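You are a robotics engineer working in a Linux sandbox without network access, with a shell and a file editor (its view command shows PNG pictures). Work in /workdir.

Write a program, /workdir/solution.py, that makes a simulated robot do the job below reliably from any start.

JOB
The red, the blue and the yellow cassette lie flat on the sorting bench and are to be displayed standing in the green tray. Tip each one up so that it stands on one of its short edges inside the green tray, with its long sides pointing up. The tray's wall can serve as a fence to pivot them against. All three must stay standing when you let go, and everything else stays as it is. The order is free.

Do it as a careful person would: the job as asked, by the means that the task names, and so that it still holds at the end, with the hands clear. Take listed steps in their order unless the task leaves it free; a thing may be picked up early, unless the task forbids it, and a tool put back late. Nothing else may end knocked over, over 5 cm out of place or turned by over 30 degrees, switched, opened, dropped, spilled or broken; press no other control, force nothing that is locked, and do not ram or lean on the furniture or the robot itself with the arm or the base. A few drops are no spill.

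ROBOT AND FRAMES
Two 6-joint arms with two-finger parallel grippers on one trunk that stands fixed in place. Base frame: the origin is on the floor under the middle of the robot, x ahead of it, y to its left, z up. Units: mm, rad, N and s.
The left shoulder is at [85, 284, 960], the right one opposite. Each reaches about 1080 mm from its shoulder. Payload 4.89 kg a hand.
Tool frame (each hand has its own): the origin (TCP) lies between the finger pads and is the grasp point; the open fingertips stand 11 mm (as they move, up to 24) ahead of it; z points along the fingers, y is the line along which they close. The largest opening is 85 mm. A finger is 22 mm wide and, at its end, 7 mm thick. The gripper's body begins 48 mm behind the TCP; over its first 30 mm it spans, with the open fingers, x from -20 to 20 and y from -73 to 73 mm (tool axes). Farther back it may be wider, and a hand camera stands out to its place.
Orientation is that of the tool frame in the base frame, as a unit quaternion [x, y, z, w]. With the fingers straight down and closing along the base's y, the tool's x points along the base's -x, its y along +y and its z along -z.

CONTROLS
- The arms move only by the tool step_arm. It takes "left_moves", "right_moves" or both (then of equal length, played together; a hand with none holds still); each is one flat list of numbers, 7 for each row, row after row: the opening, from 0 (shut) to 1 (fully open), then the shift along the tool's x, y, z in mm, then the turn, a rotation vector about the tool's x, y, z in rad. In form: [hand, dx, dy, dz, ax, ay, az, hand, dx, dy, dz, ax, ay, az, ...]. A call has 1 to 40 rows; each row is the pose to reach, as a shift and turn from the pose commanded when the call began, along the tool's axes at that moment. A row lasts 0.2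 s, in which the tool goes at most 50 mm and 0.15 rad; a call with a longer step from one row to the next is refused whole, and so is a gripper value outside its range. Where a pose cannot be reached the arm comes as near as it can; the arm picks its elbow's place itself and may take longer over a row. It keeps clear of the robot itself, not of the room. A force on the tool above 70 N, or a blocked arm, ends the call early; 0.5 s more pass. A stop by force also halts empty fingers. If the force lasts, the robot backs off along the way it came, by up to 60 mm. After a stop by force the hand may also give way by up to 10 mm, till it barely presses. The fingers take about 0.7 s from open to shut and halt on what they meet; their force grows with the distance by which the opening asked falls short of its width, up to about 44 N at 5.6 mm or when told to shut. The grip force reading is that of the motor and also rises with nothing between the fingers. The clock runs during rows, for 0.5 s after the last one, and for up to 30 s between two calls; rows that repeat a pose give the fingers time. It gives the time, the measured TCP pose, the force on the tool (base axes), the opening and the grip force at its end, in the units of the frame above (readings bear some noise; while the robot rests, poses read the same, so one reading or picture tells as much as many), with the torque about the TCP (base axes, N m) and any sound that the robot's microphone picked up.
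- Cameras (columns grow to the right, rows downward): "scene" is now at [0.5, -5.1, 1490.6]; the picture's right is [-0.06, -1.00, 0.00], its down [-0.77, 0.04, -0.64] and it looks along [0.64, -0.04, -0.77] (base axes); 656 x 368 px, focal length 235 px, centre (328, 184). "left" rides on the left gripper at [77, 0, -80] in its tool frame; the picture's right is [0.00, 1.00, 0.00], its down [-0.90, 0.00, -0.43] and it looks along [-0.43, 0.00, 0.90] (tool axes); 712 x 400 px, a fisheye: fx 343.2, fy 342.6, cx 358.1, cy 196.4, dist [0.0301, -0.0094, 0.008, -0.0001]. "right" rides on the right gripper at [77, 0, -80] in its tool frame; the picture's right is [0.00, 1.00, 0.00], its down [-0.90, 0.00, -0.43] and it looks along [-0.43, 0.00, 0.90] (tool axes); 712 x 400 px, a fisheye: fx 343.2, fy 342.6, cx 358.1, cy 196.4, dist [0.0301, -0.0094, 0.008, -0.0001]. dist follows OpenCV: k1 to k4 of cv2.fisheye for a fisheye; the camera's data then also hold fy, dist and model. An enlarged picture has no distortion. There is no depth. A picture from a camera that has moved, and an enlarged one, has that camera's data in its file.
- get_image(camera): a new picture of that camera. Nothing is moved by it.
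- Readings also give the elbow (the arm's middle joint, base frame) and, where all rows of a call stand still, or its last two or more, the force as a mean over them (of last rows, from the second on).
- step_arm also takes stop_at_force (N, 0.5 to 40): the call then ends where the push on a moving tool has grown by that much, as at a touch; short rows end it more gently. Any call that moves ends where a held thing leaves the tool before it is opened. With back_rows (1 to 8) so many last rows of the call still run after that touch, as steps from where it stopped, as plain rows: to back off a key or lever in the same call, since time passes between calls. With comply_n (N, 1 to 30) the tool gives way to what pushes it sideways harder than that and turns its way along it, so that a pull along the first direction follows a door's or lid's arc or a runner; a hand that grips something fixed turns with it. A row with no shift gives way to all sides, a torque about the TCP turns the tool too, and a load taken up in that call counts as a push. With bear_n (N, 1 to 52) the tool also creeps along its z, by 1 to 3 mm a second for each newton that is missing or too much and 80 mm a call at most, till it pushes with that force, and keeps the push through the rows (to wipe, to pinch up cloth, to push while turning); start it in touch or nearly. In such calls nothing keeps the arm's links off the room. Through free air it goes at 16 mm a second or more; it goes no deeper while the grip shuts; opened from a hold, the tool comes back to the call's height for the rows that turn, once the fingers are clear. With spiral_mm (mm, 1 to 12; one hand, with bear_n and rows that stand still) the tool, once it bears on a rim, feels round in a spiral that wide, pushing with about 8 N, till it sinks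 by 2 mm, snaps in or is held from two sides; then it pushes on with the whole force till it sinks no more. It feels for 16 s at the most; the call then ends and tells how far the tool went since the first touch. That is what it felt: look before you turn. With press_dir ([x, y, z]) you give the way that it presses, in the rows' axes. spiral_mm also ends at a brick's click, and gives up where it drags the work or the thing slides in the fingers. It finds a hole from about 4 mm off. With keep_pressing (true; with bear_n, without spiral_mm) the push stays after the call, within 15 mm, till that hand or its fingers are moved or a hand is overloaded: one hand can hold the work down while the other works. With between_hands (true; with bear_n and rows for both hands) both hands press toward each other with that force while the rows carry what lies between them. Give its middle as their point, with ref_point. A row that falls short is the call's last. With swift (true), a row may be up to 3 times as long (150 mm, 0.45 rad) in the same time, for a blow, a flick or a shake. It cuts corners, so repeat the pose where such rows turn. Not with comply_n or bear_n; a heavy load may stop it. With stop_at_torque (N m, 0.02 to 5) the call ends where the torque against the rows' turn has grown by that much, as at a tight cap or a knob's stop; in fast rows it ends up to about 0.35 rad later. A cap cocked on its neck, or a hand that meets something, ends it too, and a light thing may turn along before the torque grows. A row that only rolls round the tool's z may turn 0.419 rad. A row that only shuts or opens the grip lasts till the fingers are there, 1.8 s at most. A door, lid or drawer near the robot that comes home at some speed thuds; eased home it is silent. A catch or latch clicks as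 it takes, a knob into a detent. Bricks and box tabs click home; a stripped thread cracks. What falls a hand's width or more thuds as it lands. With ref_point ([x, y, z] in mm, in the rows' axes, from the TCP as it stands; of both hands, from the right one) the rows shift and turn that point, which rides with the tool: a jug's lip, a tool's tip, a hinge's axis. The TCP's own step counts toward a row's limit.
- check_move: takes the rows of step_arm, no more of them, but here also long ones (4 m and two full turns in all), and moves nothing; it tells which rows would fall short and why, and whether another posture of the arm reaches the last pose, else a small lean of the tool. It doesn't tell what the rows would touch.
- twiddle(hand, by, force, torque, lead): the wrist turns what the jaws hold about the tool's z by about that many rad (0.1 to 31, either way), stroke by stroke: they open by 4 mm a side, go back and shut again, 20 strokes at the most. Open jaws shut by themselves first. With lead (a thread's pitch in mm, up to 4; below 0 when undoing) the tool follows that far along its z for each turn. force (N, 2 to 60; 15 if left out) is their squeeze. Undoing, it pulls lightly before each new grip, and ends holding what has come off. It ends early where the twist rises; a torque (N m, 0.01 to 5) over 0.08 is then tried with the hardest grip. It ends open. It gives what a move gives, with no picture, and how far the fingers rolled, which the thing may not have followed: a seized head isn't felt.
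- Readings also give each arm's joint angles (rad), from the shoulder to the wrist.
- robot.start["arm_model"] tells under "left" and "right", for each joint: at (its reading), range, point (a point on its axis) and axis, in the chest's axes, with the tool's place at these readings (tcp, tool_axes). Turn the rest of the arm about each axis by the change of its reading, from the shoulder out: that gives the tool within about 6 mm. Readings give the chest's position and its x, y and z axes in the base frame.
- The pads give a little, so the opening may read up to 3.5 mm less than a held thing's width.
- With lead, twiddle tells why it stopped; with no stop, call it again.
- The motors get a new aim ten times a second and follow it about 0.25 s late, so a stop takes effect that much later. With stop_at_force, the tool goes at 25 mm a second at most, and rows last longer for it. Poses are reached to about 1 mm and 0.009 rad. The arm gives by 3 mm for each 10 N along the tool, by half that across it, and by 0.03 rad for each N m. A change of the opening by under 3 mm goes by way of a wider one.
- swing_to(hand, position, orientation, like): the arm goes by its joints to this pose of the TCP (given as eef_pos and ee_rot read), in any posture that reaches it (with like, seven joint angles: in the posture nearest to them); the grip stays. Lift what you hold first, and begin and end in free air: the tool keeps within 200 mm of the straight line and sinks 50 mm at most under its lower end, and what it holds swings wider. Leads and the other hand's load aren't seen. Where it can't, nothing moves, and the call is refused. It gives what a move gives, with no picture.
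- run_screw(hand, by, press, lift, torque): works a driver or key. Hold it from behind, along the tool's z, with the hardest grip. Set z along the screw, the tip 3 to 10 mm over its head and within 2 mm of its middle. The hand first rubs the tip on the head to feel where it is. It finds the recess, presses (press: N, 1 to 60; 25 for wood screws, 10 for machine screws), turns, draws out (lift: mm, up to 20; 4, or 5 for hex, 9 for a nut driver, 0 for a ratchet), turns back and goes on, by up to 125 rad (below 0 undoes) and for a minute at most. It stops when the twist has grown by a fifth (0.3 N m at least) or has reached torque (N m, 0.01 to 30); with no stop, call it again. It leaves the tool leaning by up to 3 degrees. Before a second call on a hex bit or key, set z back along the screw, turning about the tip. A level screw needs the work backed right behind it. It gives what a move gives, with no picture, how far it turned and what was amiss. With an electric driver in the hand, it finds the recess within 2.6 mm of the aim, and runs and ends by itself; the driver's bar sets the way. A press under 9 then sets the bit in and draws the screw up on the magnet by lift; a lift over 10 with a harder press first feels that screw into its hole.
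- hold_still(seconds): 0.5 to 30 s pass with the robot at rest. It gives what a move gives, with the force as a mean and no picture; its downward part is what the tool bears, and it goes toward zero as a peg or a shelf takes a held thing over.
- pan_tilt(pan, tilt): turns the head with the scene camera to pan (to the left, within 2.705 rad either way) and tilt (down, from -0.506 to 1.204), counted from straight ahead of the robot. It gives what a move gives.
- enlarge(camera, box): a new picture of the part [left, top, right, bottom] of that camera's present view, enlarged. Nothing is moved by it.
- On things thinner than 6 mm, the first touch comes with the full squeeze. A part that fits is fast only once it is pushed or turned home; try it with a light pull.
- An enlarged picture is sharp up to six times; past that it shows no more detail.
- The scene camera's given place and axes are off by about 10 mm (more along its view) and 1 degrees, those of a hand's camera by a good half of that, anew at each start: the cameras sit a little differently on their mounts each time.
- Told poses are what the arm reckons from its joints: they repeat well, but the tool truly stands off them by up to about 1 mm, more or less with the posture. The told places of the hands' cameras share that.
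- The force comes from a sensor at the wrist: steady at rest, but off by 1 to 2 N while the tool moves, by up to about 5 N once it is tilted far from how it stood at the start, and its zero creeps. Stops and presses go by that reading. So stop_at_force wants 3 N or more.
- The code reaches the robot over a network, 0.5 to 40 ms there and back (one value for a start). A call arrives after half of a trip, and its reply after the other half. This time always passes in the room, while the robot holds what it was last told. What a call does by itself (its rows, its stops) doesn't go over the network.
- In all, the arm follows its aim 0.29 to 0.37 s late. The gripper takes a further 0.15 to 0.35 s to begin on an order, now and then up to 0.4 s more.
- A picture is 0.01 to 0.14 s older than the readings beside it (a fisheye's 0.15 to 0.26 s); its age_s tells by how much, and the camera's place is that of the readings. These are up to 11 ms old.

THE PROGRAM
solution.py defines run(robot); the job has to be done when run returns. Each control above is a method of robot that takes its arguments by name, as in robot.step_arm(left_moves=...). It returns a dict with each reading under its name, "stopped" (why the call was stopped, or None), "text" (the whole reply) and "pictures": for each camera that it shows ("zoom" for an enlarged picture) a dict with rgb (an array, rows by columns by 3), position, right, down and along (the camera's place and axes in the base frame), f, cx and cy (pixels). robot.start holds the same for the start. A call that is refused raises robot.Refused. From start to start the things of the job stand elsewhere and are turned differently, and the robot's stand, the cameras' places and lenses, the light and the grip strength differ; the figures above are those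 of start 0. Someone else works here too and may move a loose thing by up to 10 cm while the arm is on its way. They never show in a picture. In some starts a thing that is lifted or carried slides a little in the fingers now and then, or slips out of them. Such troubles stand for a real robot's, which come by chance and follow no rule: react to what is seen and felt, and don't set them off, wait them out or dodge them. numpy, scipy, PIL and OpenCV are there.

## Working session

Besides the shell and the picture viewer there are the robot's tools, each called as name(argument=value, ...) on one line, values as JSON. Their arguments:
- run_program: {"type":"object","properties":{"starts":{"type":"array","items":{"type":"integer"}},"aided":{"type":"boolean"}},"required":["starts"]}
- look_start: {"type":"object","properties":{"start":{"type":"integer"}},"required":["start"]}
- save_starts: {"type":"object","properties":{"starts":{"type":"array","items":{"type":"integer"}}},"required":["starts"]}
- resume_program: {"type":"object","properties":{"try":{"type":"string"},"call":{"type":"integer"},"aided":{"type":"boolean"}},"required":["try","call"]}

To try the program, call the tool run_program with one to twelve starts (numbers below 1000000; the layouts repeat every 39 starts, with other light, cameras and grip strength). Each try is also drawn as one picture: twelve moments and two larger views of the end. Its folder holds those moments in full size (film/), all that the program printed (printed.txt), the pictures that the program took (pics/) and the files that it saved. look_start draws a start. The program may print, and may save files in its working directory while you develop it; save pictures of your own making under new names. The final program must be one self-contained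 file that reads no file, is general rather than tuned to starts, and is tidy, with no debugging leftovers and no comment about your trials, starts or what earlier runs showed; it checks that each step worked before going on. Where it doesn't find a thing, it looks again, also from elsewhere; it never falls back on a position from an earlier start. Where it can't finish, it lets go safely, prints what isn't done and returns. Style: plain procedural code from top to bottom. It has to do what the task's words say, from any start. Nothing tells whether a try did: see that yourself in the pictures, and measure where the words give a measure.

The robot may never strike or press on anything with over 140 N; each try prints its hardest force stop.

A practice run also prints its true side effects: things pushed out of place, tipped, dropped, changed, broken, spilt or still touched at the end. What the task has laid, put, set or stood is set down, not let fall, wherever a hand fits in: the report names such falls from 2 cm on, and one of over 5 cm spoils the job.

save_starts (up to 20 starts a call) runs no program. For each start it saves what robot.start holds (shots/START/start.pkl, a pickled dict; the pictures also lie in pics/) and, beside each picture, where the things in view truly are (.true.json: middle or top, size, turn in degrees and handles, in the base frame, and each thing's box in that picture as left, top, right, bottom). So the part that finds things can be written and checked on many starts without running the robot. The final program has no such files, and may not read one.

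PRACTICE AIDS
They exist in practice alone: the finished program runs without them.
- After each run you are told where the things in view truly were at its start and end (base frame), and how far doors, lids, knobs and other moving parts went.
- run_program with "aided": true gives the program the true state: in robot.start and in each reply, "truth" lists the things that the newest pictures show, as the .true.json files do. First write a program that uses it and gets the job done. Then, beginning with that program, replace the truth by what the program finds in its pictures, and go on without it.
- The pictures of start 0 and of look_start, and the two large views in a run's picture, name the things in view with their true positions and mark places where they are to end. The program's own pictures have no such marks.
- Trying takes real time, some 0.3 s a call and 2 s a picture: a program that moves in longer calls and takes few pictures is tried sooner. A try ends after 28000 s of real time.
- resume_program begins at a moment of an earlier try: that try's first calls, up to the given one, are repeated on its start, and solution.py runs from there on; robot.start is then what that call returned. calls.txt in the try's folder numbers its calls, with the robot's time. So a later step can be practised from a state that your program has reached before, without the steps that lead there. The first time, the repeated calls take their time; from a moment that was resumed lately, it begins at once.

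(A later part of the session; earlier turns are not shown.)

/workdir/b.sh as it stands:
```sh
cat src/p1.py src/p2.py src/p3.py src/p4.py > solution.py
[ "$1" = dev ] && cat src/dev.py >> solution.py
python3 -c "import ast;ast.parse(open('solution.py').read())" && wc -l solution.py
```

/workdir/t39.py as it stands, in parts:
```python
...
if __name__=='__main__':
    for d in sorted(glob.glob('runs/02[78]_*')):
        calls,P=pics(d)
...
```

run_program(starts=[119,140,139,81,102,88])

```text
start 119: the program ran to its end; ended at 283 s after 214 calls; force stops 0; side effects: none; picture: runs/031_start119/film.png
truly, at the start (base frame, mm): cassette middle [768.0, 247.0, 806.0], turned 143.0 degrees; sell tray top [740.0, -42.0, 804.0], turned 95.0 degrees; cassette middle [816.0, -424.0, 806.0], turned 104.0 degrees; cassette middle [955.0, -42.0, 806.0], turned 7.0 degrees; battery middle [900.0, -440.0, 825.0], turned -33.0 degrees; battery middle [900.0, -476.0, 825.0], turned -56.0 degrees; tray middle [740.0, -42.0, 825.0], turned 95.0 degrees; battery middle [900.0, -512.0, 825.0], turned -47.0 degrees; battery middle [940.0, -440.0, 825.0], turned -71.0 degrees; battery tester contact slider middle [937.0, -325.0, 837.0], slid to 0.0 (shut 0.0, open 13.0); battery middle [940.0, -476.0, 825.0], turned -59.0 degrees; battery middle [940.0, -512.0, 825.0], turned -23.0 degrees; cassette rewinder lid middle [977.0, 120.0, 879.0], turned to -0.0 degrees (shut 0.0, open 100.0); battery tester middle [960.0, -290.0, 825.0], turned -90.0 degrees; sponge middle [950.0, -590.0, 816.0]; cassette rewinder middle [980.0, 120.0, 837.0], turned -90.0 degrees
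truly, at the end (base frame, mm): cassette middle [742.0, -77.0, 854.0], turned 111.0 degrees; sell tray top [740.0, -42.0, 804.0], turned 95.0 degrees; cassette middle [679.0, -12.0, 854.0], turned -1.0 degrees; cassette middle [788.0, -3.0, 854.0], turned -69.0 degrees
truly, parts that move: battery tester contact slider slides from 0 (shut) to 13 (open) mm: 0 at the start, 0 to 0 on the way, 0 at the end; cassette rewinder lid turns from 0 (shut) to 100 (open) degrees: -0 at the start, -0 to -0 on the way, -0 at the end; disc cleaner lid turns from 0 (shut) to 100 (open) degrees: -0 at the start, -0 to -0 on the way, -0 at the end; disc cleaner crank turns from 0 (shut) to 360 (open) degrees: 0 at the start, 0 to 0 on the way, 0 at the end; hinged disc case lid turns from 0 (shut) to 120 (open) degrees: -0 at the start, -0 to -0 on the way, -0 at the end; cassette rewinder crank turns from 0 (shut) to 360 (open) degrees: 0 at the start, 0 to 0 on the way, 0 at the end; music box lid turns from 0 (shut) to 100 (open) degrees: -0 at the start, -0 to -0 on the way, -0 at the end; music box crank turns from 0 (shut) to 360 (open) degrees: 0 at the start, 0 to 0 on the way, 0 at the end
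survey3 slide-y (1.63,3mm,1deg) pick-y set NOPICK-b NOPICK-b (1.37,1mm,1deg) pick-r set (1.41,2mm,1deg) pick-b noheld set

start 140: the program ran to its end; ended at 260 s after 197 calls; force stops 0; side effects: none; picture: runs/031_start140/film.png
truly, at the start (base frame, mm): cassette middle [773.0, 397.0, 806.0], turned 62.0 degrees; sell tray top [748.0, 11.0, 804.0], turned 7.0 degrees; cassette middle [669.0, -239.0, 806.0], turned 139.0 degrees; cassette middle [965.0, 11.0, 806.0], turned -48.0 degrees; tray middle [748.0, 11.0, 825.0], turned 7.0 degrees; hinged disc case lid middle [934.0, 430.0, 809.0], turned to -0.0 degrees (shut 0.0, open 120.0); battery tester contact slider middle [937.0, -275.0, 837.0], slid to 0.0 (shut 0.0, open 13.0); hinged disc case middle [935.0, 430.0, 804.0], turned -90.0 degrees; cassette rewinder lid middle [977.0, 170.0, 879.0], turned to -0.0 degrees (shut 0.0, open 100.0); battery middle [900.0, -390.0, 825.0], turned -33.0 degrees; battery tester middle [960.0, -240.0, 825.0], turned -90.0 degrees; battery middle [900.0, -426.0, 825.0], turned -56.0 degrees; cassette rewinder middle [980.0, 170.0, 837.0], turned -90.0 degrees
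truly, at the end (base frame, mm): cassette middle [751.0, -26.0, 854.0], turned 104.0 degrees; sell tray top [748.0, 11.0, 804.0], turned 7.0 degrees; cassette middle [689.0, 39.0, 854.0], turned 104.0 degrees; cassette middle [796.0, 50.0, 854.0], turned -76.0 degrees
truly, parts that move: hinged disc case lid turns from 0 (shut) to 120 (open) degrees: -0 at the start, -0 to -0 on the way, -0 at the end; battery tester contact slider slides from 0 (shut) to 13 (open) mm: 0 at the start, 0 to 0 on the way, 0 at the end; cassette rewinder lid turns from 0 (shut) to 100 (open) degrees: -0 at the start, -0 to -0 on the way, -0 at the end; disc cleaner crank turns from 0 (shut) to 360 (open) degrees: 0 at the start, 0 to 0 on the way, 0 at the end; disc cleaner lid turns from 0 (shut) to 100 (open) degrees: -0 at the start, -0 to -0 on the way, -0 at the end; cassette rewinder crank turns from 0 (shut) to 360 (open) degrees: 0 at the start, 0 to 0 on the way, 0 at the end; music box lid turns from 0 (shut) to 100 (open) degrees: -0 at the start, -0 to -0 on the way, -0 at the end; music box crank turns from 0 (shut) to 360 (open) degrees: 0 at the start, 0 to 0 on the way, 0 at the end
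survey3 DROP slide-y (1.68,2mm,1deg) pick-y set (1.21,2mm,1deg) pick-r set (1.58,2mm,1deg) pick-b noheld set

start 139: the program ran to its end; ended at 241 s after 177 calls; force stops 0; side effects: none; picture: runs/031_start139/film.png
truly, at the start (base frame, mm): cassette middle [803.0, 240.0, 806.0], turned -4.0 degrees; sell tray top [752.0, 11.0, 804.0], turned -94.0 degrees; cassette middle [784.0, -247.0, 806.0], turned 111.0 degrees; cassette middle [1055.0, -107.0, 806.0], turned -20.0 degrees; tray middle [752.0, 11.0, 825.0], turned -94.0 degrees; battery tester contact slider middle [937.0, -275.0, 837.0], slid to 0.0 (shut 0.0, open 13.0); cassette rewinder lid middle [977.0, 170.0, 879.0], turned to -0.0 degrees (shut 0.0, open 100.0); battery middle [900.0, -390.0, 825.0], turned -33.0 degrees
truly, at the end (base frame, mm): cassette middle [733.0, -23.0, 854.0], turned 121.0 degrees; sell tray top [752.0, 11.0, 804.0], turned -94.0 degrees; cassette middle [697.0, 51.0, 854.0], turned 164.0 degrees; cassette middle [806.0, 43.0, 854.0], turned -59.0 degrees
truly, parts that move: battery tester contact slider slides from 0 (shut) to 13 (open) mm: 0 at the start, 0 to 0 on the way, 0 at the end; cassette rewinder lid turns from 0 (shut) to 100 (open) degrees: -0 at the start, -0 to -0 on the way, -0 at the end; hinged disc case lid turns from 0 (shut) to 120 (open) degrees: -0 at the start, -0 to -0 on the way, -0 at the end; disc cleaner crank turns from 0 (shut) to 360 (open) degrees: 0 at the start, 0 to 0 on the way, 0 at the end; disc cleaner lid turns from 0 (shut) to 100 (open) degrees: -0 at the start, -0 to -0 on the way, -0 at the end; cassette rewinder crank turns from 0 (shut) to 360 (open) degrees: 0 at the start,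 0 to 0 on the way, 0 at the end; mantel clock winding key turns from 0 (shut) to 360 (open) degrees: 0 at the start, 0 to 0 on the way, 0 at the end; music box lid turns from 0 (shut) to 100 (open) degrees: -0 at the start, -0 to -0 on the way, -0 at the end
survey3 (1.47,1mm,1deg) pick-y set (1.33,1mm,0deg) pick-r noheld set (1.26,1mm,1deg) pick-b noheld set

start 81: the program ran to its end; ended at 242 s after 193 calls; force stops 0; side effects: none; picture: runs/031_start81/film.png
truly, at the start (base frame, mm): cassette middle [731.0, 230.0, 806.0], turned 164.0 degrees; sell tray top [733.0, 20.0, 804.0], turned 93.0 degrees; cassette middle [841.0, -190.0, 806.0], turned 100.0 degrees; cassette middle [1086.0, -161.0, 806.0], turned -164.0 degrees; tray middle [733.0, 20.0, 825.0], turned 93.0 degrees; battery tester contact slider middle [937.0, -275.0, 837.0], slid to 0.0 (shut 0.0, open 13.0); cassette rewinder lid middle [977.0, 170.0, 879.0], turned to -0.0 degrees (shut 0.0, open 100.0); battery middle [900.0, -390.0, 825.0], turned -33.0 degrees; battery middle [900.0, -426.0, 825.0], turned -56.0 degrees; cassette rewinder middle [980.0, 170.0, 837.0], turned -90.0 degrees
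truly, at the end (base frame, mm): cassette middle [676.0, 52.0, 854.0], turned 101.0 degrees; sell tray top [733.0, 20.0, 804.0], turned 93.0 degrees; cassette middle [732.0, -18.0, 854.0], turned -79.0 degrees; cassette middle [785.0, 59.0, 854.0], turned 101.0 degrees
truly, parts that move: battery tester contact slider slides from 0 (shut) to 13 (open) mm: 0 at the start, 0 to 0 on the way, 0 at the end; cassette rewinder lid turns from 0 (shut) to 100 (open) degrees: -0 at the start, -0 to -0 on the way, -0 at the end; hinged disc case lid turns from 0 (shut) to 120 (open) degrees: -0 at the start, -0 to -0 on the way, -0 at the end; disc cleaner crank turns from 0 (shut) to 360 (open) degrees: 0 at the start, 0 to 0 on the way, 0 at the end; disc cleaner lid turns from 0 (shut) to 100 (open) degrees: -0 at the start, -0 to -0 on the way, -0 at the end; cassette rewinder crank turns from 0 (shut) to 360 (open) degrees: 0 at the start, 0 to 0 on the way, 0 at the end; mantel clock winding key turns from 0 (shut) to 360 (open) degrees: 0 at the start, 0 to 0 on the way, 0 at the end; music box lid turns from 0 (shut) to 100 (open) degrees: -0 at the start, -0 to -0 on the way, -0 at the end
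survey3 slide-y (1.50,1mm,1deg) pick-y set (1.34,1mm,1deg) pick-b set (1.25,1mm,0deg) pick-r noheld set

start 102: the program ran to its end; ended at 282 s after 211 calls; force stops 0; side effects: none; picture: runs/031_start102/film.png
truly, at the start (base frame, mm): cassette middle [696.0, 355.0, 806.0], turned -163.0 degrees; sell tray top [785.0, 13.0, 804.0], turned 13.0 degrees; cassette middle [822.0, -289.0, 806.0], turned 173.0 degrees; cassette middle [998.0, -20.0, 806.0], turned 126.0 degrees; tray middle [785.0, 13.0, 825.0], turned 13.0 degrees
truly, at the end (base frame, mm): cassette middle [724.0, 35.0, 854.0], turned 10.0 degrees; sell tray top [785.0, 13.0, 804.0], turned 13.0 degrees; cassette middle [794.0, -24.0, 854.0], turned 107.0 degrees; cassette middle [828.0, 60.0, 854.0], turned 106.0 degrees
truly, parts that move: hinged disc case lid turns from 0 (shut) to 120 (open) degrees: -0 at the start, -0 to -0 on the way, -0 at the end; disc cleaner lid turns from 0 (shut) to 100 (open) degrees: -0 at the start, -0 to -0 on the way, -0 at the end; disc cleaner crank turns from 0 (shut) to 360 (open) degrees: 0 at the start, 0 to 0 on the way, 0 at the end; cassette rewinder lid turns from 0 (shut) to 100 (open) degrees: -0 at the start, -0 to -0 on the way, -0 at the end; cassette rewinder crank turns from 0 (shut) to 360 (open) degrees: 0 at the start, 0 to 0 on the way, 0 at the end; battery tester contact slider slides from 0 (shut) to 13 (open) mm: 0 at the start, 0 to 0 on the way, 0 at the end; mantel clock winding key turns from 0 (shut) to 360 (open) degrees: 0 at the start, 0 to 0 on the way, 0 at the end; mantel clock second hand turns from 0 (shut) to 360 (open) degrees: 0 at the start, 0 to 0 on the way, 0 at the end
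survey3 slide-y (1.41,3mm,0deg) pick-y set slide-b (1.47,2mm,1deg) pick-b set (1.24,3mm,1deg) pick-r noheld set

start 88: the program ran to its end; ended at 245 s after 195 calls; force stops 0; side effects: none; picture: runs/031_start88/film.png
truly, at the start (base frame, mm): cassette middle [768.0, 471.0, 806.0], turned 144.0 degrees; sell tray top [771.0, -151.0, 804.0], turned -93.0 degrees; cassette middle [686.0, -355.0, 806.0], turned 102.0 degrees; cassette middle [950.0, -141.0, 806.0], turned 7.0 degrees; tray middle [771.0, -151.0, 825.0], turned -93.0 degrees
truly, at the end (base frame, mm): cassette middle [766.0, -186.0, 854.0], turned 95.0 degrees; sell tray top [771.0, -151.0, 804.0], turned -93.0 degrees; cassette middle [718.0, -111.0, 854.0], turned -7.0 degrees; cassette middle [826.0, -116.0, 854.0], turned -85.0 degrees
truly, parts that move: disc cleaner lid turns from 0 (shut) to 100 (open) degrees: -0 at the start, -0 to -0 on the way, -0 at the end; disc cleaner crank turns from 0 (shut) to 360 (open) degrees: 0 at the start, 0 to 0 on the way, 0 at the end; hinged disc case lid turns from 0 (shut) to 120 (open) degrees: -0 at the start, -0 to -0 on the way, -0 at the end; cassette rewinder lid turns from 0 (shut) to 100 (open) degrees: -0 at the start, -0 to -0 on the way, -0 at the end; cassette rewinder crank turns from 0 (shut) to 360 (open) degrees: 0 at the start, 0 to 0 on the way, 0 at the end; mantel clock winding key turns from 0 (shut) to 360 (open) degrees: 0 at the start, 0 to 0 on the way, 0 at the end; music box lid turns from 0 (shut) to 100 (open) degrees: -0 at the start, -0 to -0 on the way, -0 at the end; music box crank turns from 0 (shut) to 360 (open) degrees: 0 at the start, 0 to 0 on the way, 0 at the end
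survey3 slide-y (1.52,1mm,1deg) pick-y set (1.34,2mm,1deg) pick-r set (1.30,1mm,1deg) pick-b noheld set
```

```bash
cd /workdir && grep -h "left the tool" -A1 runs/031_*/log.txt | cut -c1-190; grep -hE "^\[[0-9]+\] pick .*None" -B4 runs/031_start119/log.txt | grep -E "find_near|pick" | cut -c1-150; python3 - <<'E'
import glob,re,numpy as np
for d in sorted(glob.glob('runs/031_*')):
    out=[]
    for l in open(d+'/log.txt'):
        if ' held_pose ' in l:
            a,b=re.findall(r'<([-\d.]+),[-\d.]+,([-\d.]+) yaw\S+ xz([-\d.]+)',l)
            a,b=np.array(a,float),np.array(b,float); out.append('%.0f'%np.hypot(*(a-b)[:2]))
    print(d,'slides in fingers (mm):',*out)
E
sh b.sh && cp solution.py final_c.py && python3 -m pyflakes solution.py 2>/dev/null; awk 'length>120' solution.py | wc -l; grep -cE "truth|pickle|imwrite|np\.load|open\(" solution.py
```

```text
[101]   stop t=108.5 stopped in row 3 (right hand): the held thing left the tool; the commanded pose is now the measured one [1011.2, -123.2, 832.6] [-0.6, 0.7, -1.3] 69.9
[104] look #27 right <1003.2,-128.9,903.5 yaw47 xz24.9 zz-0.91> 70.3 []
[134] find_near   blue -> <815.1,-425.7,804.4 yaw104 xz-0.1 zz1.00>
[142] pick  blue right <810.2,-396.8,821.8 yaw-76 xz45.0 zz-0.71> -> None
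[148] find_near   blue -> <737.6,-430.0,803.3 yaw-81 xz-0.2 zz1.00>
[148] pick  blue right <810.3,-406.3,821.8 yaw-76 xz45.0 zz-0.71> -> None
runs/031_start102 slides in fingers (mm): 4 4 31 0 4 0
runs/031_start119 slides in fingers (mm): 2 0 3 0 3 0
runs/031_start139 slides in fingers (mm): 1 0 2 0 13 0
runs/031_start140 slides in fingers (mm): 11 0 1 0 7 0
runs/031_start81 slides in fingers (mm): 3 0 3 1 4 0
runs/031_start88 slides in fingers (mm): 3 0 2 1 1 0
1486 solution.py
0
0
```

run_program(starts=[64,65,66,67,68,69])

```text
start 64: the program ran to its end; ended at 244 s after 195 calls; force stops 0; side effects: none; picture: runs/032_start64/film.png
truly, at the start (base frame, mm): cassette middle [810.0, 410.0, 806.0], turned -74.0 degrees; sell tray top [783.0, 97.0, 804.0], turned 63.0 degrees; cassette middle [866.0, -285.0, 806.0], turned -179.0 degrees; cassette middle [1041.0, -80.0, 806.0], turned 174.0 degrees; tray middle [783.0, 97.0, 825.0], turned 63.0 degrees
truly, at the end (base frame, mm): cassette middle [756.0, 150.0, 854.0], turned -22.0 degrees; sell tray top [783.0, 97.0, 804.0], turned 63.0 degrees; cassette middle [765.0, 65.0, 854.0], turned 83.0 degrees; cassette middle [847.0, 104.0, 854.0], turned 83.0 degrees
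truly, parts that move: hinged disc case lid turns from 0 (shut) to 120 (open) degrees: -0 at the start, -0 to -0 on the way, -0 at the end; disc cleaner lid turns from 0 (shut) to 100 (open) degrees: -0 at the start, -0 to -0 on the way, -0 at the end; disc cleaner crank turns from 0 (shut) to 360 (open) degrees: 0 at the start, 0 to 0 on the way, 0 at the end; cassette rewinder lid turns from 0 (shut) to 100 (open) degrees: -0 at the start, -0 to -0 on the way, -0 at the end; cassette rewinder crank turns from 0 (shut) to 360 (open) degrees: 0 at the start, 0 to 0 on the way, 0 at the end; battery tester contact slider slides from 0 (shut) to 13 (open) mm: 0 at the start, 0 to 0 on the way, 0 at the end; mantel clock winding key turns from 0 (shut) to 360 (open) degrees: 0 at the start, 0 to 0 on the way, 0 at the end; mantel clock second hand turns from 0 (shut) to 360 (open) degrees: 0 at the start, 0 to 0 on the way, 0 at the end

start 65: the program ran to its end; ended at 246 s after 203 calls; force stops 0; side effects: none; picture: runs/032_start65/film.png
truly, at the start (base frame, mm): cassette middle [779.0, 419.0, 806.0], turned -177.0 degrees; sell tray top [753.0, -36.0, 804.0], turned -19.0 degrees; cassette middle [841.0, -393.0, 806.0], turned -116.0 degrees; cassette middle [1019.0, -179.0, 806.0], turned -7.0 degrees; tray middle [753.0, -36.0, 825.0], turned -19.0 degrees; cassette rewinder lid middle [1027.0, 120.0, 879.0], turned to -0.0 degrees (shut 0.0, open 100.0); hinged disc case lid middle [984.0, 380.0, 809.0], turned to -0.0 degrees (shut 0.0, open 120.0); battery tester contact slider middle [987.0, -325.0, 837.0], slid to 0.0 (shut 0.0, open 13.0); hinged disc case middle [985.0, 380.0, 804.0], turned -90.0 degrees; battery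 middle [950.0, -440.0, 825.0], turned -33.0 degrees; cassette rewinder middle [1030.0, 120.0, 837.0], turned -90.0 degrees; battery middle [950.0, -476.0, 825.0], turned -56.0 degrees
truly, at the end (base frame, mm): cassette middle [715.0, 15.0, 854.0], turned -146.0 degrees; sell tray top [753.0, -36.0, 804.0], turned -19.0 degrees; cassette middle [741.0, -70.0, 854.0], turned 91.0 degrees; cassette middle [816.0, -19.0, 854.0], turned -89.0 degrees
truly, parts that move: cassette rewinder lid turns from 0 (shut) to 100 (open) degrees: -0 at the start, -0 to -0 on the way, -0 at the end; hinged disc case lid turns from 0 (shut) to 120 (open) degrees: -0 at the start, -0 to -0 on the way, -0 at the end; battery tester contact slider slides from 0 (shut) to 13 (open) mm: 0 at the start, 0 to 0 on the way, 0 at the end; disc cleaner lid turns from 0 (shut) to 100 (open) degrees: -0 at the start, -0 to -0 on the way, -0 at the end; disc cleaner crank turns from 0 (shut) to 360 (open) degrees: 0 at the start, 0 to 0 on the way, 0 at the end; cassette rewinder crank turns from 0 (shut) to 360 (open) degrees: 0 at the start, 0 to 0 on the way, 0 at the end; mantel clock winding key turns from 0 (shut) to 360 (open) degrees: 0 at the start, 0 to 0 on the way, 0 at the end; music box lid turns from 0 (shut) to 100 (open) degrees: -0 at the start, -0 to -0 on the way, -0 at the end

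start 66: the program ran to its end; ended at 227 s after 189 calls; force stops 0; side effects: none; picture: runs/032_start66/film.png
truly, at the start (base frame, mm): cassette middle [709.0, 379.0, 806.0], turned -34.0 degrees; sell tray top [733.0, 64.0, 804.0], turned 22.0 degrees; cassette middle [749.0, -196.0, 806.0], turned 65.0 degrees; cassette middle [949.0, -103.0, 806.0], turned 176.0 degrees; tray middle [733.0, 64.0, 825.0], turned 22.0 degrees; battery tester contact slider middle [937.0, -275.0, 837.0], slid to 0.0 (shut 0.0, open 13.0); battery middle [900.0, -390.0, 825.0], turned -33.0 degrees; battery middle [900.0, -426.0, 825.0], turned -56.0 degrees; battery middle [900.0, -462.0, 825.0], turned -47.0 degrees; battery middle [940.0, -390.0, 825.0], turned -71.0 degrees; battery tester middle [960.0, -240.0, 825.0], turned -90.0 degrees
truly, at the end (base frame, mm): cassette middle [670.0, 77.0, 854.0], turned 114.0 degrees; sell tray top [733.0, 64.0, 804.0], turned 22.0 degrees; cassette middle [746.0, 31.0, 854.0], turned 114.0 degrees; cassette middle [769.0, 119.0, 854.0], turned 114.0 degrees
truly, parts that move: battery tester contact slider slides from 0 (shut) to 13 (open) mm: 0 at the start, 0 to 0 on the way, 0 at the end; hinged disc case lid turns from 0 (shut) to 120 (open) degrees: -0 at the start, -0 to -0 on the way, -0 at the end; disc cleaner crank turns from 0 (shut) to 360 (open) degrees: 0 at the start, 0 to 0 on the way, 0 at the end; disc cleaner lid turns from 0 (shut) to 100 (open) degrees: -0 at the start, -0 to -0 on the way, -0 at the end; cassette rewinder lid turns from 0 (shut) to 100 (open) degrees: -0 at the start, -0 to -0 on the way, -0 at the end; cassette rewinder crank turns from 0 (shut) to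 360 (open) degrees: 0 at the start, 0 to 0 on the way, 0 at the end; mantel clock winding key turns from 0 (shut) to 360 (open) degrees: 0 at the start, 0 to 0 on the way, 0 at the end; music box lid turns from 0 (shut) to 100 (open) degrees: -0 at the start, -0 to -0 on the way, -0 at the end

start 67: the program ran to its end; ended at 231 s after 195 calls; force stops 0; side effects: none; picture: runs/032_start67/film.png
truly, at the start (base frame, mm): cassette middle [700.0, 293.0, 806.0], turned -178.0 degrees; sell tray top [804.0, 7.0, 804.0], turned 98.0 degrees; cassette middle [770.0, -392.0, 806.0], turned -61.0 degrees; cassette middle [977.0, -110.0, 806.0], turned 108.0 degrees; tray middle [804.0, 7.0, 825.0], turned 98.0 degrees
truly, at the end (base frame, mm): cassette middle [745.0, 35.0, 854.0], turned -169.0 degrees; sell tray top [804.0, 7.0, 804.0], turned 98.0 degrees; cassette middle [808.0, -29.0, 854.0], turned 102.0 degrees; cassette middle [851.0, 50.0, 854.0], turned 102.0 degrees
truly, parts that move: hinged disc case lid turns from 0 (shut) to 120 (open) degrees: -0 at the start, -0 to -0 on the way, -0 at the end; disc cleaner lid turns from 0 (shut) to 100 (open) degrees: -0 at the start, -0 to -0 on the way, -0 at the end; disc cleaner crank turns from 0 (shut) to 360 (open) degrees: 0 at the start, 0 to 0 on the way, 0 at the end; cassette rewinder lid turns from 0 (shut) to 100 (open) degrees: -0 at the start, -0 to -0 on the way, -0 at the end; cassette rewinder crank turns from 0 (shut) to 360 (open) degrees: 0 at the start, 0 to 0 on the way, 0 at the end; battery tester contact slider slides from 0 (shut) to 13 (open) mm: 0 at the start, 0 to 0 on the way, 0 at the end; mantel clock second hand turns from 0 (shut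) to 360 (open) degrees: 0 at the start, 0 to 0 on the way, 0 at the end; mantel clock winding key turns from 0 (shut) to 360 (open) degrees: 0 at the start, 0 to 0 on the way, 0 at the end

start 68: the program ran to its end; ended at 229 s after 179 calls; force stops 0; side effects: none; picture: runs/032_start68/film.png
truly, at the start (base frame, mm): cassette middle [784.0, 380.0, 806.0], turned -67.0 degrees; sell tray top [701.0, 94.0, 804.0], turned -176.0 degrees; cassette middle [738.0, -318.0, 806.0], turned 103.0 degrees; cassette middle [815.0, -176.0, 806.0], turned 135.0 degrees; tray middle [701.0, 94.0, 825.0], turned -176.0 degrees; cassette rewinder lid middle [977.0, 170.0, 879.0], turned to -0.0 degrees (shut 0.0, open 100.0); cassette rewinder middle [980.0, 170.0, 837.0], turned -90.0 degrees
truly, at the end (base frame, mm): cassette middle [703.0, 59.0, 854.0], turned -40.0 degrees; sell tray top [701.0, 94.0, 804.0], turned -176.0 degrees; cassette middle [641.0, 126.0, 854.0], turned -171.0 degrees; cassette middle [751.0, 135.0, 854.0], turned 140.0 degrees
truly, parts that move: cassette rewinder lid turns from 0 (shut) to 100 (open) degrees: -0 at the start, -0 to -0 on the way, -0 at the end; hinged disc case lid turns from 0 (shut) to 120 (open) degrees: -0 at the start, -0 to -0 on the way, -0 at the end; disc cleaner crank turns from 0 (shut) to 360 (open) degrees: 0 at the start, 0 to 0 on the way, 0 at the end; disc cleaner lid turns from 0 (shut) to 100 (open) degrees: -0 at the start, -0 to -0 on the way, -0 at the end; cassette rewinder crank turns from 0 (shut) to 360 (open) degrees: 0 at the start, 0 to 0 on the way, 0 at the end; mantel clock winding key turns from 0 (shut) to 360 (open) degrees: 0 at the start, 0 to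 0 on the way, 0 at the end; battery tester contact slider slides from 0 (shut) to 13 (open) mm: 0 at the start, 0 to 0 on the way, 0 at the end; music box lid turns from 0 (shut) to 100 (open) degrees: -0 at the start, -0 to -0 on the way, -0 at the end

start 69: the program ran to its end; ended at 235 s after 193 calls; force stops 0; side effects: none; picture: runs/032_start69/film.png
truly, at the start (base frame, mm): cassette middle [676.0, 395.0, 806.0], turned -81.0 degrees; sell tray top [751.0, 112.0, 804.0], turned -148.0 degrees; cassette middle [818.0, -136.0, 806.0], turned 111.0 degrees; cassette middle [1078.0, -165.0, 806.0], turned 69.0 degrees; tray middle [751.0, 112.0, 825.0], turned -148.0 degrees
truly, at the end (base frame, mm): cassette middle [686.0, 113.0, 854.0], turned 26.0 degrees; sell tray top [751.0, 112.0, 804.0], turned -148.0 degrees; cassette middle [769.0, 81.0, 854.0], turned -53.0 degrees; cassette middle [777.0, 170.0, 854.0], turned -53.0 degrees
truly, parts that move: disc cleaner lid turns from 0 (shut) to 100 (open) degrees: -0 at the start, -0 to -0 on the way, -0 at the end; disc cleaner crank turns from 0 (shut) to 360 (open) degrees: 0 at the start, 0 to 0 on the way, 0 at the end; hinged disc case lid turns from 0 (shut) to 120 (open) degrees: -0 at the start, -0 to -0 on the way, -0 at the end; cassette rewinder lid turns from 0 (shut) to 100 (open) degrees: -0 at the start, -0 to -0 on the way, -0 at the end; cassette rewinder crank turns from 0 (shut) to 360 (open) degrees: 0 at the start, 0 to 0 on the way, 0 at the end; mantel clock winding key turns from 0 (shut) to 360 (open) degrees: 0 at the start, 0 to 0 on the way, 0 at the end; music box lid turns from 0 (shut) to 100 (open) degrees: -0 at the start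, -0 to -0 on the way, -0 at the end; music box crank turns from 0 (shut) to 360 (open) degrees: 0 at the start, 0 to 0 on the way, 0 at the end
```

run_program(starts=[70,71,72,76,40,48])

```text
start 70: the program ran to its end; ended at 291 s after 197 calls; force stops 0; side effects: none; picture: runs/033_start70/film.png
truly, at the start (base frame, mm): cassette middle [678.0, 368.0, 806.0], turned 173.0 degrees; sell tray top [720.0, 116.0, 804.0], turned -55.0 degrees; cassette middle [651.0, -303.0, 806.0], turned -147.0 degrees; cassette middle [1087.0, -213.0, 806.0], turned -18.0 degrees; tray middle [720.0, 116.0, 825.0], turned -55.0 degrees; battery tester contact slider middle [937.0, -275.0, 837.0], slid to 0.0 (shut 0.0, open 13.0); battery middle [900.0, -390.0, 825.0], turned -33.0 degrees; battery middle [900.0, -426.0, 825.0], turned -56.0 degrees; battery tester middle [960.0, -240.0, 825.0], turned -90.0 degrees; battery middle [940.0, -390.0, 825.0], turned -71.0 degrees; battery middle [900.0, -462.0, 825.0], turned -47.0 degrees; battery middle [940.0, -426.0, 825.0], turned -59.0 degrees
truly, at the end (base frame, mm): cassette middle [739.0, 86.0, 854.0], turned 67.0 degrees; sell tray top [720.0, 116.0, 804.0], turned -55.0 degrees; cassette middle [653.0, 113.0, 854.0], turned -60.0 degrees; cassette middle [742.0, 175.0, 854.0], turned -113.0 degrees
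truly, parts that move: battery tester contact slider slides from 0 (shut) to 13 (open) mm: 0 at the start, 0 to 0 on the way, 0 at the end; hinged disc case lid turns from 0 (shut) to 120 (open) degrees: -0 at the start, -0 to -0 on the way, -0 at the end; disc cleaner crank turns from 0 (shut) to 360 (open) degrees: 0 at the start, 0 to 0 on the way, 0 at the end; disc cleaner lid turns from 0 (shut) to 100 (open) degrees: -0 at the start, -0 to -0 on the way, -0 at the end; cassette rewinder lid turns from 0 (shut) to 100 (open) degrees: -0 at the start, -0 to -0 on the way, -0 at the end; cassette rewinder crank turns from 0 (shut) to 360 (open) degrees: 0 at the start, 0 to 0 on the way, 0 at the end; music box lid turns from 0 (shut) to 100 (open) degrees: -0 at the start, -0 to -0 on the way, -0 at the end; music box crank turns from 0 (shut) to 360 (open) degrees: 0 at the start, 0 to 0 on the way, 0 at the end

start 71: the program ran to its end; ended at 283 s after 220 calls; force stops 0; side effects: none; picture: runs/033_start71/film.png
truly, at the start (base frame, mm): cassette middle [795.0, 366.0, 806.0], turned 157.0 degrees; sell tray top [791.0, 97.0, 804.0], turned -93.0 degrees; cassette middle [791.0, -319.0, 806.0], turned -52.0 degrees; cassette middle [1007.0, 38.0, 806.0], turned -98.0 degrees; tray middle [791.0, 97.0, 825.0], turned -93.0 degrees; battery middle [900.0, -340.0, 825.0], turned -33.0 degrees; battery middle [900.0, -376.0, 825.0], turned -56.0 degrees; battery tester contact slider middle [937.0, -225.0, 837.0], slid to 0.0 (shut 0.0, open 13.0); battery middle [900.0, -412.0, 825.0], turned -47.0 degrees; battery middle [940.0, -340.0, 825.0], turned -71.0 degrees; cassette rewinder lid middle [977.0, 220.0, 879.0],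 turned to -0.0 degrees (shut 0.0, open 100.0); battery middle [940.0, -376.0, 825.0], turned -59.0 degrees; battery tester middle [960.0, -190.0, 825.0], turned -90.0 degrees; battery middle [940.0, -412.0, 825.0], turned -23.0 degrees; cassette rewinder middle [980.0, 220.0, 837.0], turned -90.0 degrees
truly, at the end (base frame, mm): cassette middle [787.0, 62.0, 854.0], turned 87.0 degrees; sell tray top [791.0, 97.0, 804.0], turned -93.0 degrees; cassette middle [739.0, 136.0, 854.0], turned -176.0 degrees; cassette middle [848.0, 130.0, 854.0], turned 87.0 degrees
truly, parts that move: battery tester contact slider slides from 0 (shut) to 13 (open) mm: 0 at the start, 0 to 0 on the way, 0 at the end; cassette rewinder lid turns from 0 (shut) to 100 (open) degrees: -0 at the start, -0 to -0 on the way, -0 at the end; hinged disc case lid turns from 0 (shut) to 120 (open) degrees: -0 at the start, -0 to -0 on the way, -0 at the end; disc cleaner crank turns from 0 (shut) to 360 (open) degrees: 0 at the start, 0 to 0 on the way, 0 at the end; disc cleaner lid turns from 0 (shut) to 100 (open) degrees: -0 at the start, -0 to -0 on the way, -0 at the end; cassette rewinder crank turns from 0 (shut) to 360 (open) degrees: 0 at the start, 0 to 0 on the way, 0 at the end; mantel clock winding key turns from 0 (shut) to 360 (open) degrees: 0 at the start, 0 to 0 on the way, 0 at the end; music box crank turns from 0 (shut) to 360 (open) degrees: 0 at the start, 0 to 0 on the way, 0 at the end

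start 72: the program ran to its end; ended at 280 s after 205 calls; force stops 0; side effects: none; picture: runs/033_start72/film.png
truly, at the start (base frame, mm): cassette middle [792.0, 328.0, 806.0], turned -98.0 degrees; sell tray top [728.0, -43.0, 804.0], turned -24.0 degrees; cassette middle [667.0, -261.0, 806.0], turned 127.0 degrees; cassette middle [999.0, -120.0, 806.0], turned 117.0 degrees; tray middle [728.0, -43.0, 825.0], turned -24.0 degrees; battery tester contact slider middle [937.0, -325.0, 837.0], slid to 0.0 (shut 0.0, open 13.0); battery middle [900.0, -440.0, 825.0], turned -33.0 degrees; battery middle [900.0, -476.0, 825.0], turned -56.0 degrees; battery tester middle [960.0, -290.0, 825.0], turned -90.0 degrees; battery middle [940.0, -440.0, 825.0], turned -71.0 degrees; battery middle [900.0, -512.0, 825.0], turned -47.0 degrees; battery middle [940.0, -476.0, 825.0], turned -59.0 degrees; battery middle [940.0, -512.0, 825.0], turned -23.0 degrees
truly, at the end (base frame, mm): cassette middle [712.0, -75.0, 854.0], turned 89.0 degrees; sell tray top [728.0, -43.0, 804.0], turned -24.0 degrees; cassette middle [693.0, 13.0, 854.0], turned 89.0 degrees; cassette middle [792.0, -31.0, 854.0], turned 89.0 degrees
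truly, parts that move: battery tester contact slider slides from 0 (shut) to 13 (open) mm: 0 at the start, 0 to 0 on the way, 0 at the end; disc cleaner lid turns from 0 (shut) to 100 (open) degrees: -0 at the start, -0 to -0 on the way, -0 at the end; disc cleaner crank turns from 0 (shut) to 360 (open) degrees: 0 at the start, 0 to 0 on the way, 0 at the end; hinged disc case lid turns from 0 (shut) to 120 (open) degrees: -0 at the start, -0 to -0 on the way, -0 at the end; cassette rewinder lid turns from 0 (shut) to 100 (open) degrees: -0 at the start, -0 to -0 on the way, -0 at the end; cassette rewinder crank turns from 0 (shut) to 360 (open) degrees: 0 at the start, 0 to 0 on the way, 0 at the end; mantel clock winding key turns from 0 (shut) to 360 (open) degrees: 0 at the start, 0 to 0 on the way, 0 at the end; music box lid turns from 0 (shut) to 100 (open) degrees: -0 at the start, -0 to -0 on the way, -0 at the end

start 76: the program ran to its end; ended at 412 s after 338 calls; force stops 0; side effects: none; picture: runs/033_start76/film.png
truly, at the start (base frame, mm): cassette middle [704.0, 389.0, 806.0], turned -99.0 degrees; sell tray top [731.0, 92.0, 804.0], turned 117.0 degrees; cassette middle [849.0, -271.0, 806.0], turned 96.0 degrees; cassette middle [1081.0, -199.0, 806.0], turned 18.0 degrees; tray middle [731.0, 92.0, 825.0], turned 117.0 degrees; battery tester contact slider middle [937.0, -275.0, 837.0], slid to 0.0 (shut 0.0, open 13.0); battery middle [900.0, -390.0, 825.0], turned -33.0 degrees; battery middle [900.0, -426.0, 825.0], turned -56.0 degrees
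truly, at the end (base frame, mm): cassette middle [666.0, 98.0, 854.0], turned 21.0 degrees; sell tray top [731.0, 92.0, 804.0], turned 117.0 degrees; cassette middle [744.0, 58.0, 854.0], turned 162.0 degrees; cassette middle [762.0, 148.0, 854.0], turned -18.0 degrees
truly, parts that move: battery tester contact slider slides from 0 (shut) to 13 (open) mm: 0 at the start, 0 to 0 on the way, 0 at the end; hinged disc case lid turns from 0 (shut) to 120 (open) degrees: -0 at the start, -0 to -0 on the way, -0 at the end; disc cleaner crank turns from 0 (shut) to 360 (open) degrees: 0 at the start, 0 to 0 on the way, 0 at the end; disc cleaner lid turns from 0 (shut) to 100 (open) degrees: -0 at the start, -0 to -0 on the way, -0 at the end; cassette rewinder lid turns from 0 (shut) to 100 (open) degrees: -0 at the start, -0 to -0 on the way, -0 at the end; cassette rewinder crank turns from 0 (shut) to 360 (open) degrees: 0 at the start, 0 to 0 on the way, 0 at the end; mantel clock winding key turns from 0 (shut) to 360 (open) degrees: 0 at the start, 0 to 0 on the way, 0 at the end; music box lid turns from 0 (shut) to 100 (open) degrees: -0 at the start, -0 to -0 on the way, -0 at the end

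start 40: the program ran to its end; ended at 260 s after 205 calls; force stops 0; side effects: none; picture: runs/033_start40/film.png
truly, at the start (base frame, mm): cassette middle [654.0, 268.0, 806.0], turned 166.0 degrees; sell tray top [750.0, -41.0, 804.0], turned -131.0 degrees; cassette middle [786.0, -365.0, 806.0], turned 170.0 degrees; cassette middle [974.0, -11.0, 806.0], turned 15.0 degrees; tray middle [750.0, -41.0, 825.0], turned -131.0 degrees; battery middle [900.0, -390.0, 825.0], turned -33.0 degrees; battery tester contact slider middle [937.0, -275.0, 837.0], slid to 0.0 (shut 0.0, open 13.0); battery middle [900.0, -426.0, 825.0], turned -56.0 degrees; battery middle [900.0, -462.0, 825.0], turned -47.0 degrees; battery middle [940.0, -390.0, 825.0], turned -71.0 degrees; battery tester middle [960.0, -240.0, 825.0], turned -90.0 degrees; battery middle [940.0, -426.0, 825.0], turned -59.0 degrees; cassette rewinder lid middle [977.0, 170.0, 879.0], turned to -0.0 degrees (shut 0.0, open 100.0); battery middle [940.0, -462.0, 825.0], turned -23.0 degrees; cassette rewinder middle [980.0, 170.0, 837.0], turned -90.0 degrees
truly, at the end (base frame, mm): cassette middle [732.0, 22.0, 854.0], turned 141.0 degrees; sell tray top [750.0, -41.0, 804.0], turned -131.0 degrees; cassette middle [725.0, -68.0, 854.0], turned -128.0 degrees; cassette middle [814.0, -50.0, 854.0], turned -127.0 degrees
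truly, parts that move: battery tester contact slider slides from 0 (shut) to 13 (open) mm: 0 at the start, 0 to 0 on the way, 0 at the end; cassette rewinder lid turns from 0 (shut) to 100 (open) degrees: -0 at the start, -0 to -0 on the way, -0 at the end; hinged disc case lid turns from 0 (shut) to 120 (open) degrees: -0 at the start, -0 to -0 on the way, -0 at the end; disc cleaner crank turns from 0 (shut) to 360 (open) degrees: 0 at the start, 0 to 0 on the way, 0 at the end; disc cleaner lid turns from 0 (shut) to 100 (open) degrees: -0 at the start, -0 to -0 on the way, -0 at the end; cassette rewinder crank turns from 0 (shut) to 360 (open) degrees: 0 at the start, 0 to 0 on the way, 0 at the end; mantel clock winding key turns from 0 (shut) to 360 (open) degrees: 0 at the start, 0 to 0 on the way, 0 at the end; music box lid turns from 0 (shut) to 100 (open) degrees: -0 at the start, -0 to -0 on the way, -0 at the end

start 48: the program ran to its end; ended at 254 s after 203 calls; force stops 0; side effects: none; picture: runs/033_start48/film.png
truly, at the start (base frame, mm): cassette middle [810.0, 399.0, 806.0], turned 160.0 degrees; sell tray top [833.0, -30.0, 804.0], turned -92.0 degrees; cassette middle [815.0, -315.0, 806.0], turned -132.0 degrees; cassette middle [1032.0, -155.0, 806.0], turned -116.0 degrees; battery middle [950.0, -440.0, 825.0], turned -33.0 degrees; battery middle [950.0, -476.0, 825.0], turned -56.0 degrees; battery middle [950.0, -512.0, 825.0], turned -47.0 degrees; battery tester contact slider middle [987.0, -325.0, 837.0], slid to 0.0 (shut 0.0, open 13.0); battery middle [990.0, -440.0, 825.0], turned -71.0 degrees; battery middle [990.0, -476.0, 825.0], turned -59.0 degrees; battery middle [990.0, -512.0, 825.0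], turned -23.0 degrees; battery tester middle [1010.0, -290.0, 825.0], turned -90.0 degrees; hinged disc case lid middle [984.0, 380.0, 809.0], turned to -0.0 degrees (shut 0.0, open 120.0)
truly, at the end (base frame, mm): cassette middle [778.0, 9.0, 854.0], turned 2.0 degrees; sell tray top [833.0, -30.0, 804.0], turned -92.0 degrees; cassette middle [831.0, -66.0, 854.0], turned 61.0 degrees; cassette middle [907.0, 4.0, 854.0], turned 61.0 degrees
truly, parts that move: battery tester contact slider slides from 0 (shut) to 13 (open) mm: 0 at the start, 0 to 0 on the way, 0 at the end; hinged disc case lid turns from 0 (shut) to 120 (open) degrees: -0 at the start, -0 to -0 on the way, -0 at the end; disc cleaner lid turns from 0 (shut) to 100 (open) degrees: -0 at the start, -0 to -0 on the way, -0 at the end; disc cleaner crank turns from 0 (shut) to 360 (open) degrees: 0 at the start, 0 to 0 on the way, 0 at the end; cassette rewinder lid turns from 0 (shut) to 100 (open) degrees: -0 at the start, -0 to -0 on the way, -0 at the end; cassette rewinder crank turns from 0 (shut) to 360 (open) degrees: 0 at the start, 0 to 0 on the way, 0 at the end; mantel clock winding key turns from 0 (shut) to 360 (open) degrees: 0 at the start, 0 to 0 on the way, 0 at the end; music box lid turns from 0 (shut) to 100 (open) degrees: -0 at the start, -0 to -0 on the way, -0 at the end
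```

```bash
cd /workdir && cmp solution.py final_c.py && cmp solution.py runs/033_start76/solution.py && echo "tested build in place" && sed -i "s#runs/02\[78\]_\*#runs/03[23]_*#" t39.py && python3 t39.py | awk '/^runs/{if(n)print r,n" grips:",s; r=$0;n=0;s="";next}{n++; sub(/.*roll [-0-9.]+ /,""); s=s" "$0}END{print r,n" grips:",s}'; cat runs/03[23]_*/printed.txt | wc -c; python3 - <<'E'
import numpy as np
ends={64:((783,97,63),[(756,150),(765,65),(847,104)]),65:((753,-36,-19),[(715,15),(741,-70),(816,-19)]),66:((733,64,22),[(670,77),(746,31),(769,119)]),67:((804,7,98),[(745,35),(808,-29),(851,50)]),68:((701,94,-176),[(703,59),(641,126),(751,135)]),69:((751,112,-148),[(686,113),(769,81),(777,170)]),70:((720,116,-55),[(739,86),(653,113),(742,175)]),71:((791,97,-93),[(787,62),(739,136),(848,130)]),72:((728,-43,-24),[(712,-75),(693,13),(792,-31)]),76:((731,92,117),[(666,98),(744,58),(762,148)]),40:((750,-41,-131),[(732,22),(725,-68),(814,-50)]),48:((833,-30,-92),[(778,9),(831,-66),(907,4)])}
m=[]
for (x,y,a),cs in ends.values():
    z=(np.array(cs)@(1,1j)-complex(x,y))*np.exp(-1j*np.radians(a)); m.append(max(abs(z.real).max(),abs(z.imag).max()))
print('farthest cassette middle from the tray middle along a tray axis:',round(max(m)),'mm (rim at 103 / 113)')
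E
```

```text
tested build in place
runs/032_start64 3 grips:  [5.4, 5.1] [5.4, 2.5] [5.5, 1.0]
runs/032_start65 3 grips:  [5.4, 3.7] [5.5, 2.1] [5.3]
runs/032_start66 3 grips:  [5.4, 3.5] [5.4] [5.4, 1.3]
runs/032_start67 3 grips:  [5.4, 2.2] [5.4, 1.5] [4.0]
runs/032_start68 3 grips:  [5.5, 3.1] [5.4, 2.0] [5.4, 2.1]
runs/032_start69 3 grips:  [5.5, 3.0] [5.4, 2.1] [5.4, 1.0]
runs/033_start40 3 grips:  [5.4, 4.0] [4.9] [4.6]
runs/033_start48 3 grips:  [5.5, 3.0] [5.5, 2.6] [5.4, 3.1]
runs/033_start70 3 grips:  [5.4, 3.0] [5.4, 3.0] [5.4, 1.1]
runs/033_start71 3 grips:  [5.4, 1.7] [5.5, 3.8] [5.4, 3.5]
runs/033_start72 3 grips:  [5.4, 3.4] [5.4, 2.2] [5.4, 4.2]
runs/033_start76 4 grips:  [5.5, 5.2] [3.0, 1.4, 3.7, 2.0] [5.5, 1.8] [5.4, 1.0]
0
farthest cassette middle from the tray middle along a tray axis: 73 mm (rim at 103 / 113)
```

View /workdir/runs/033_start76/film.png

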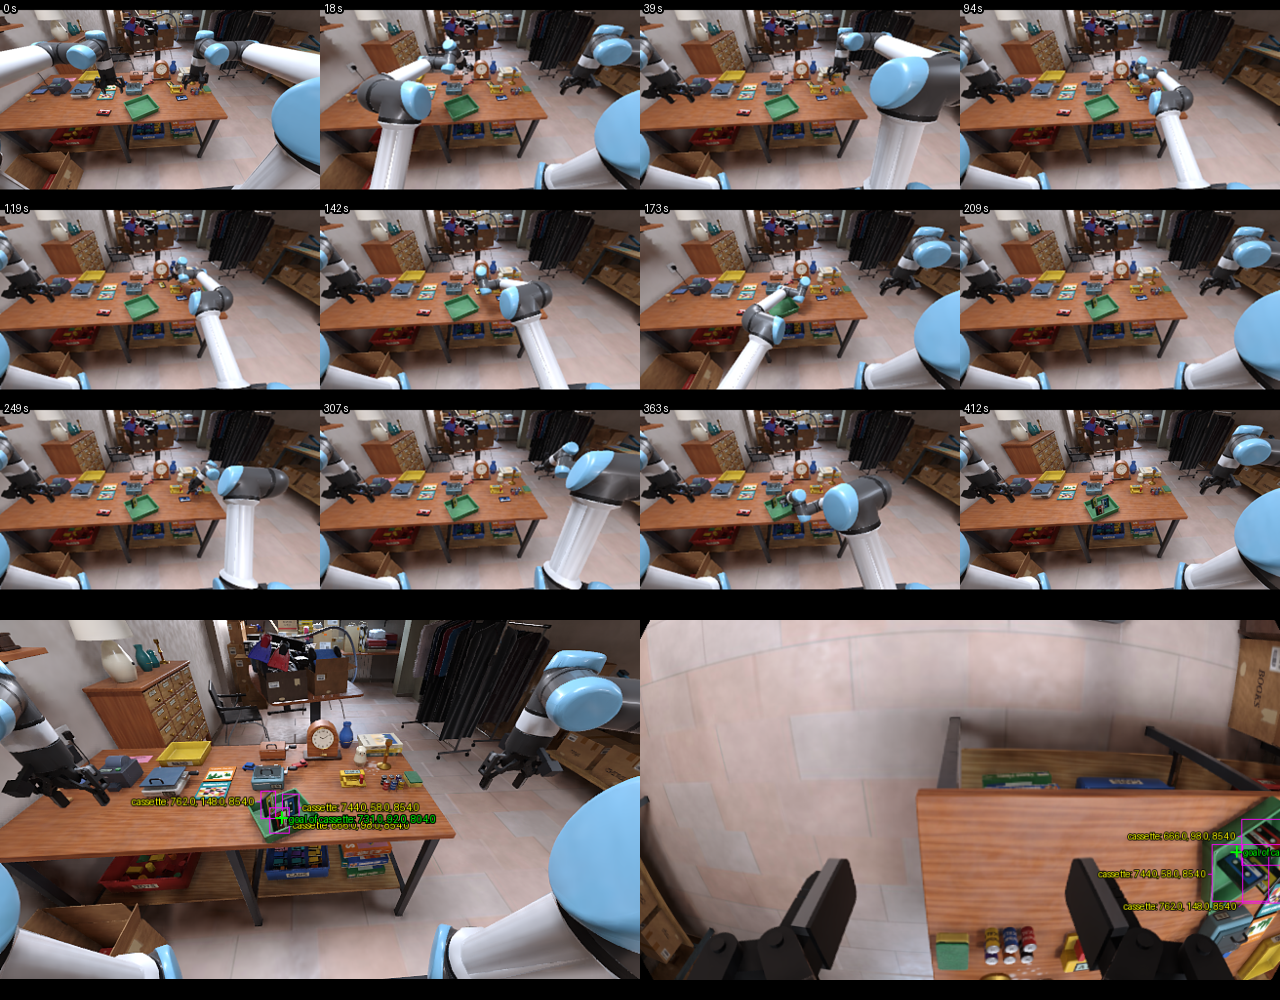

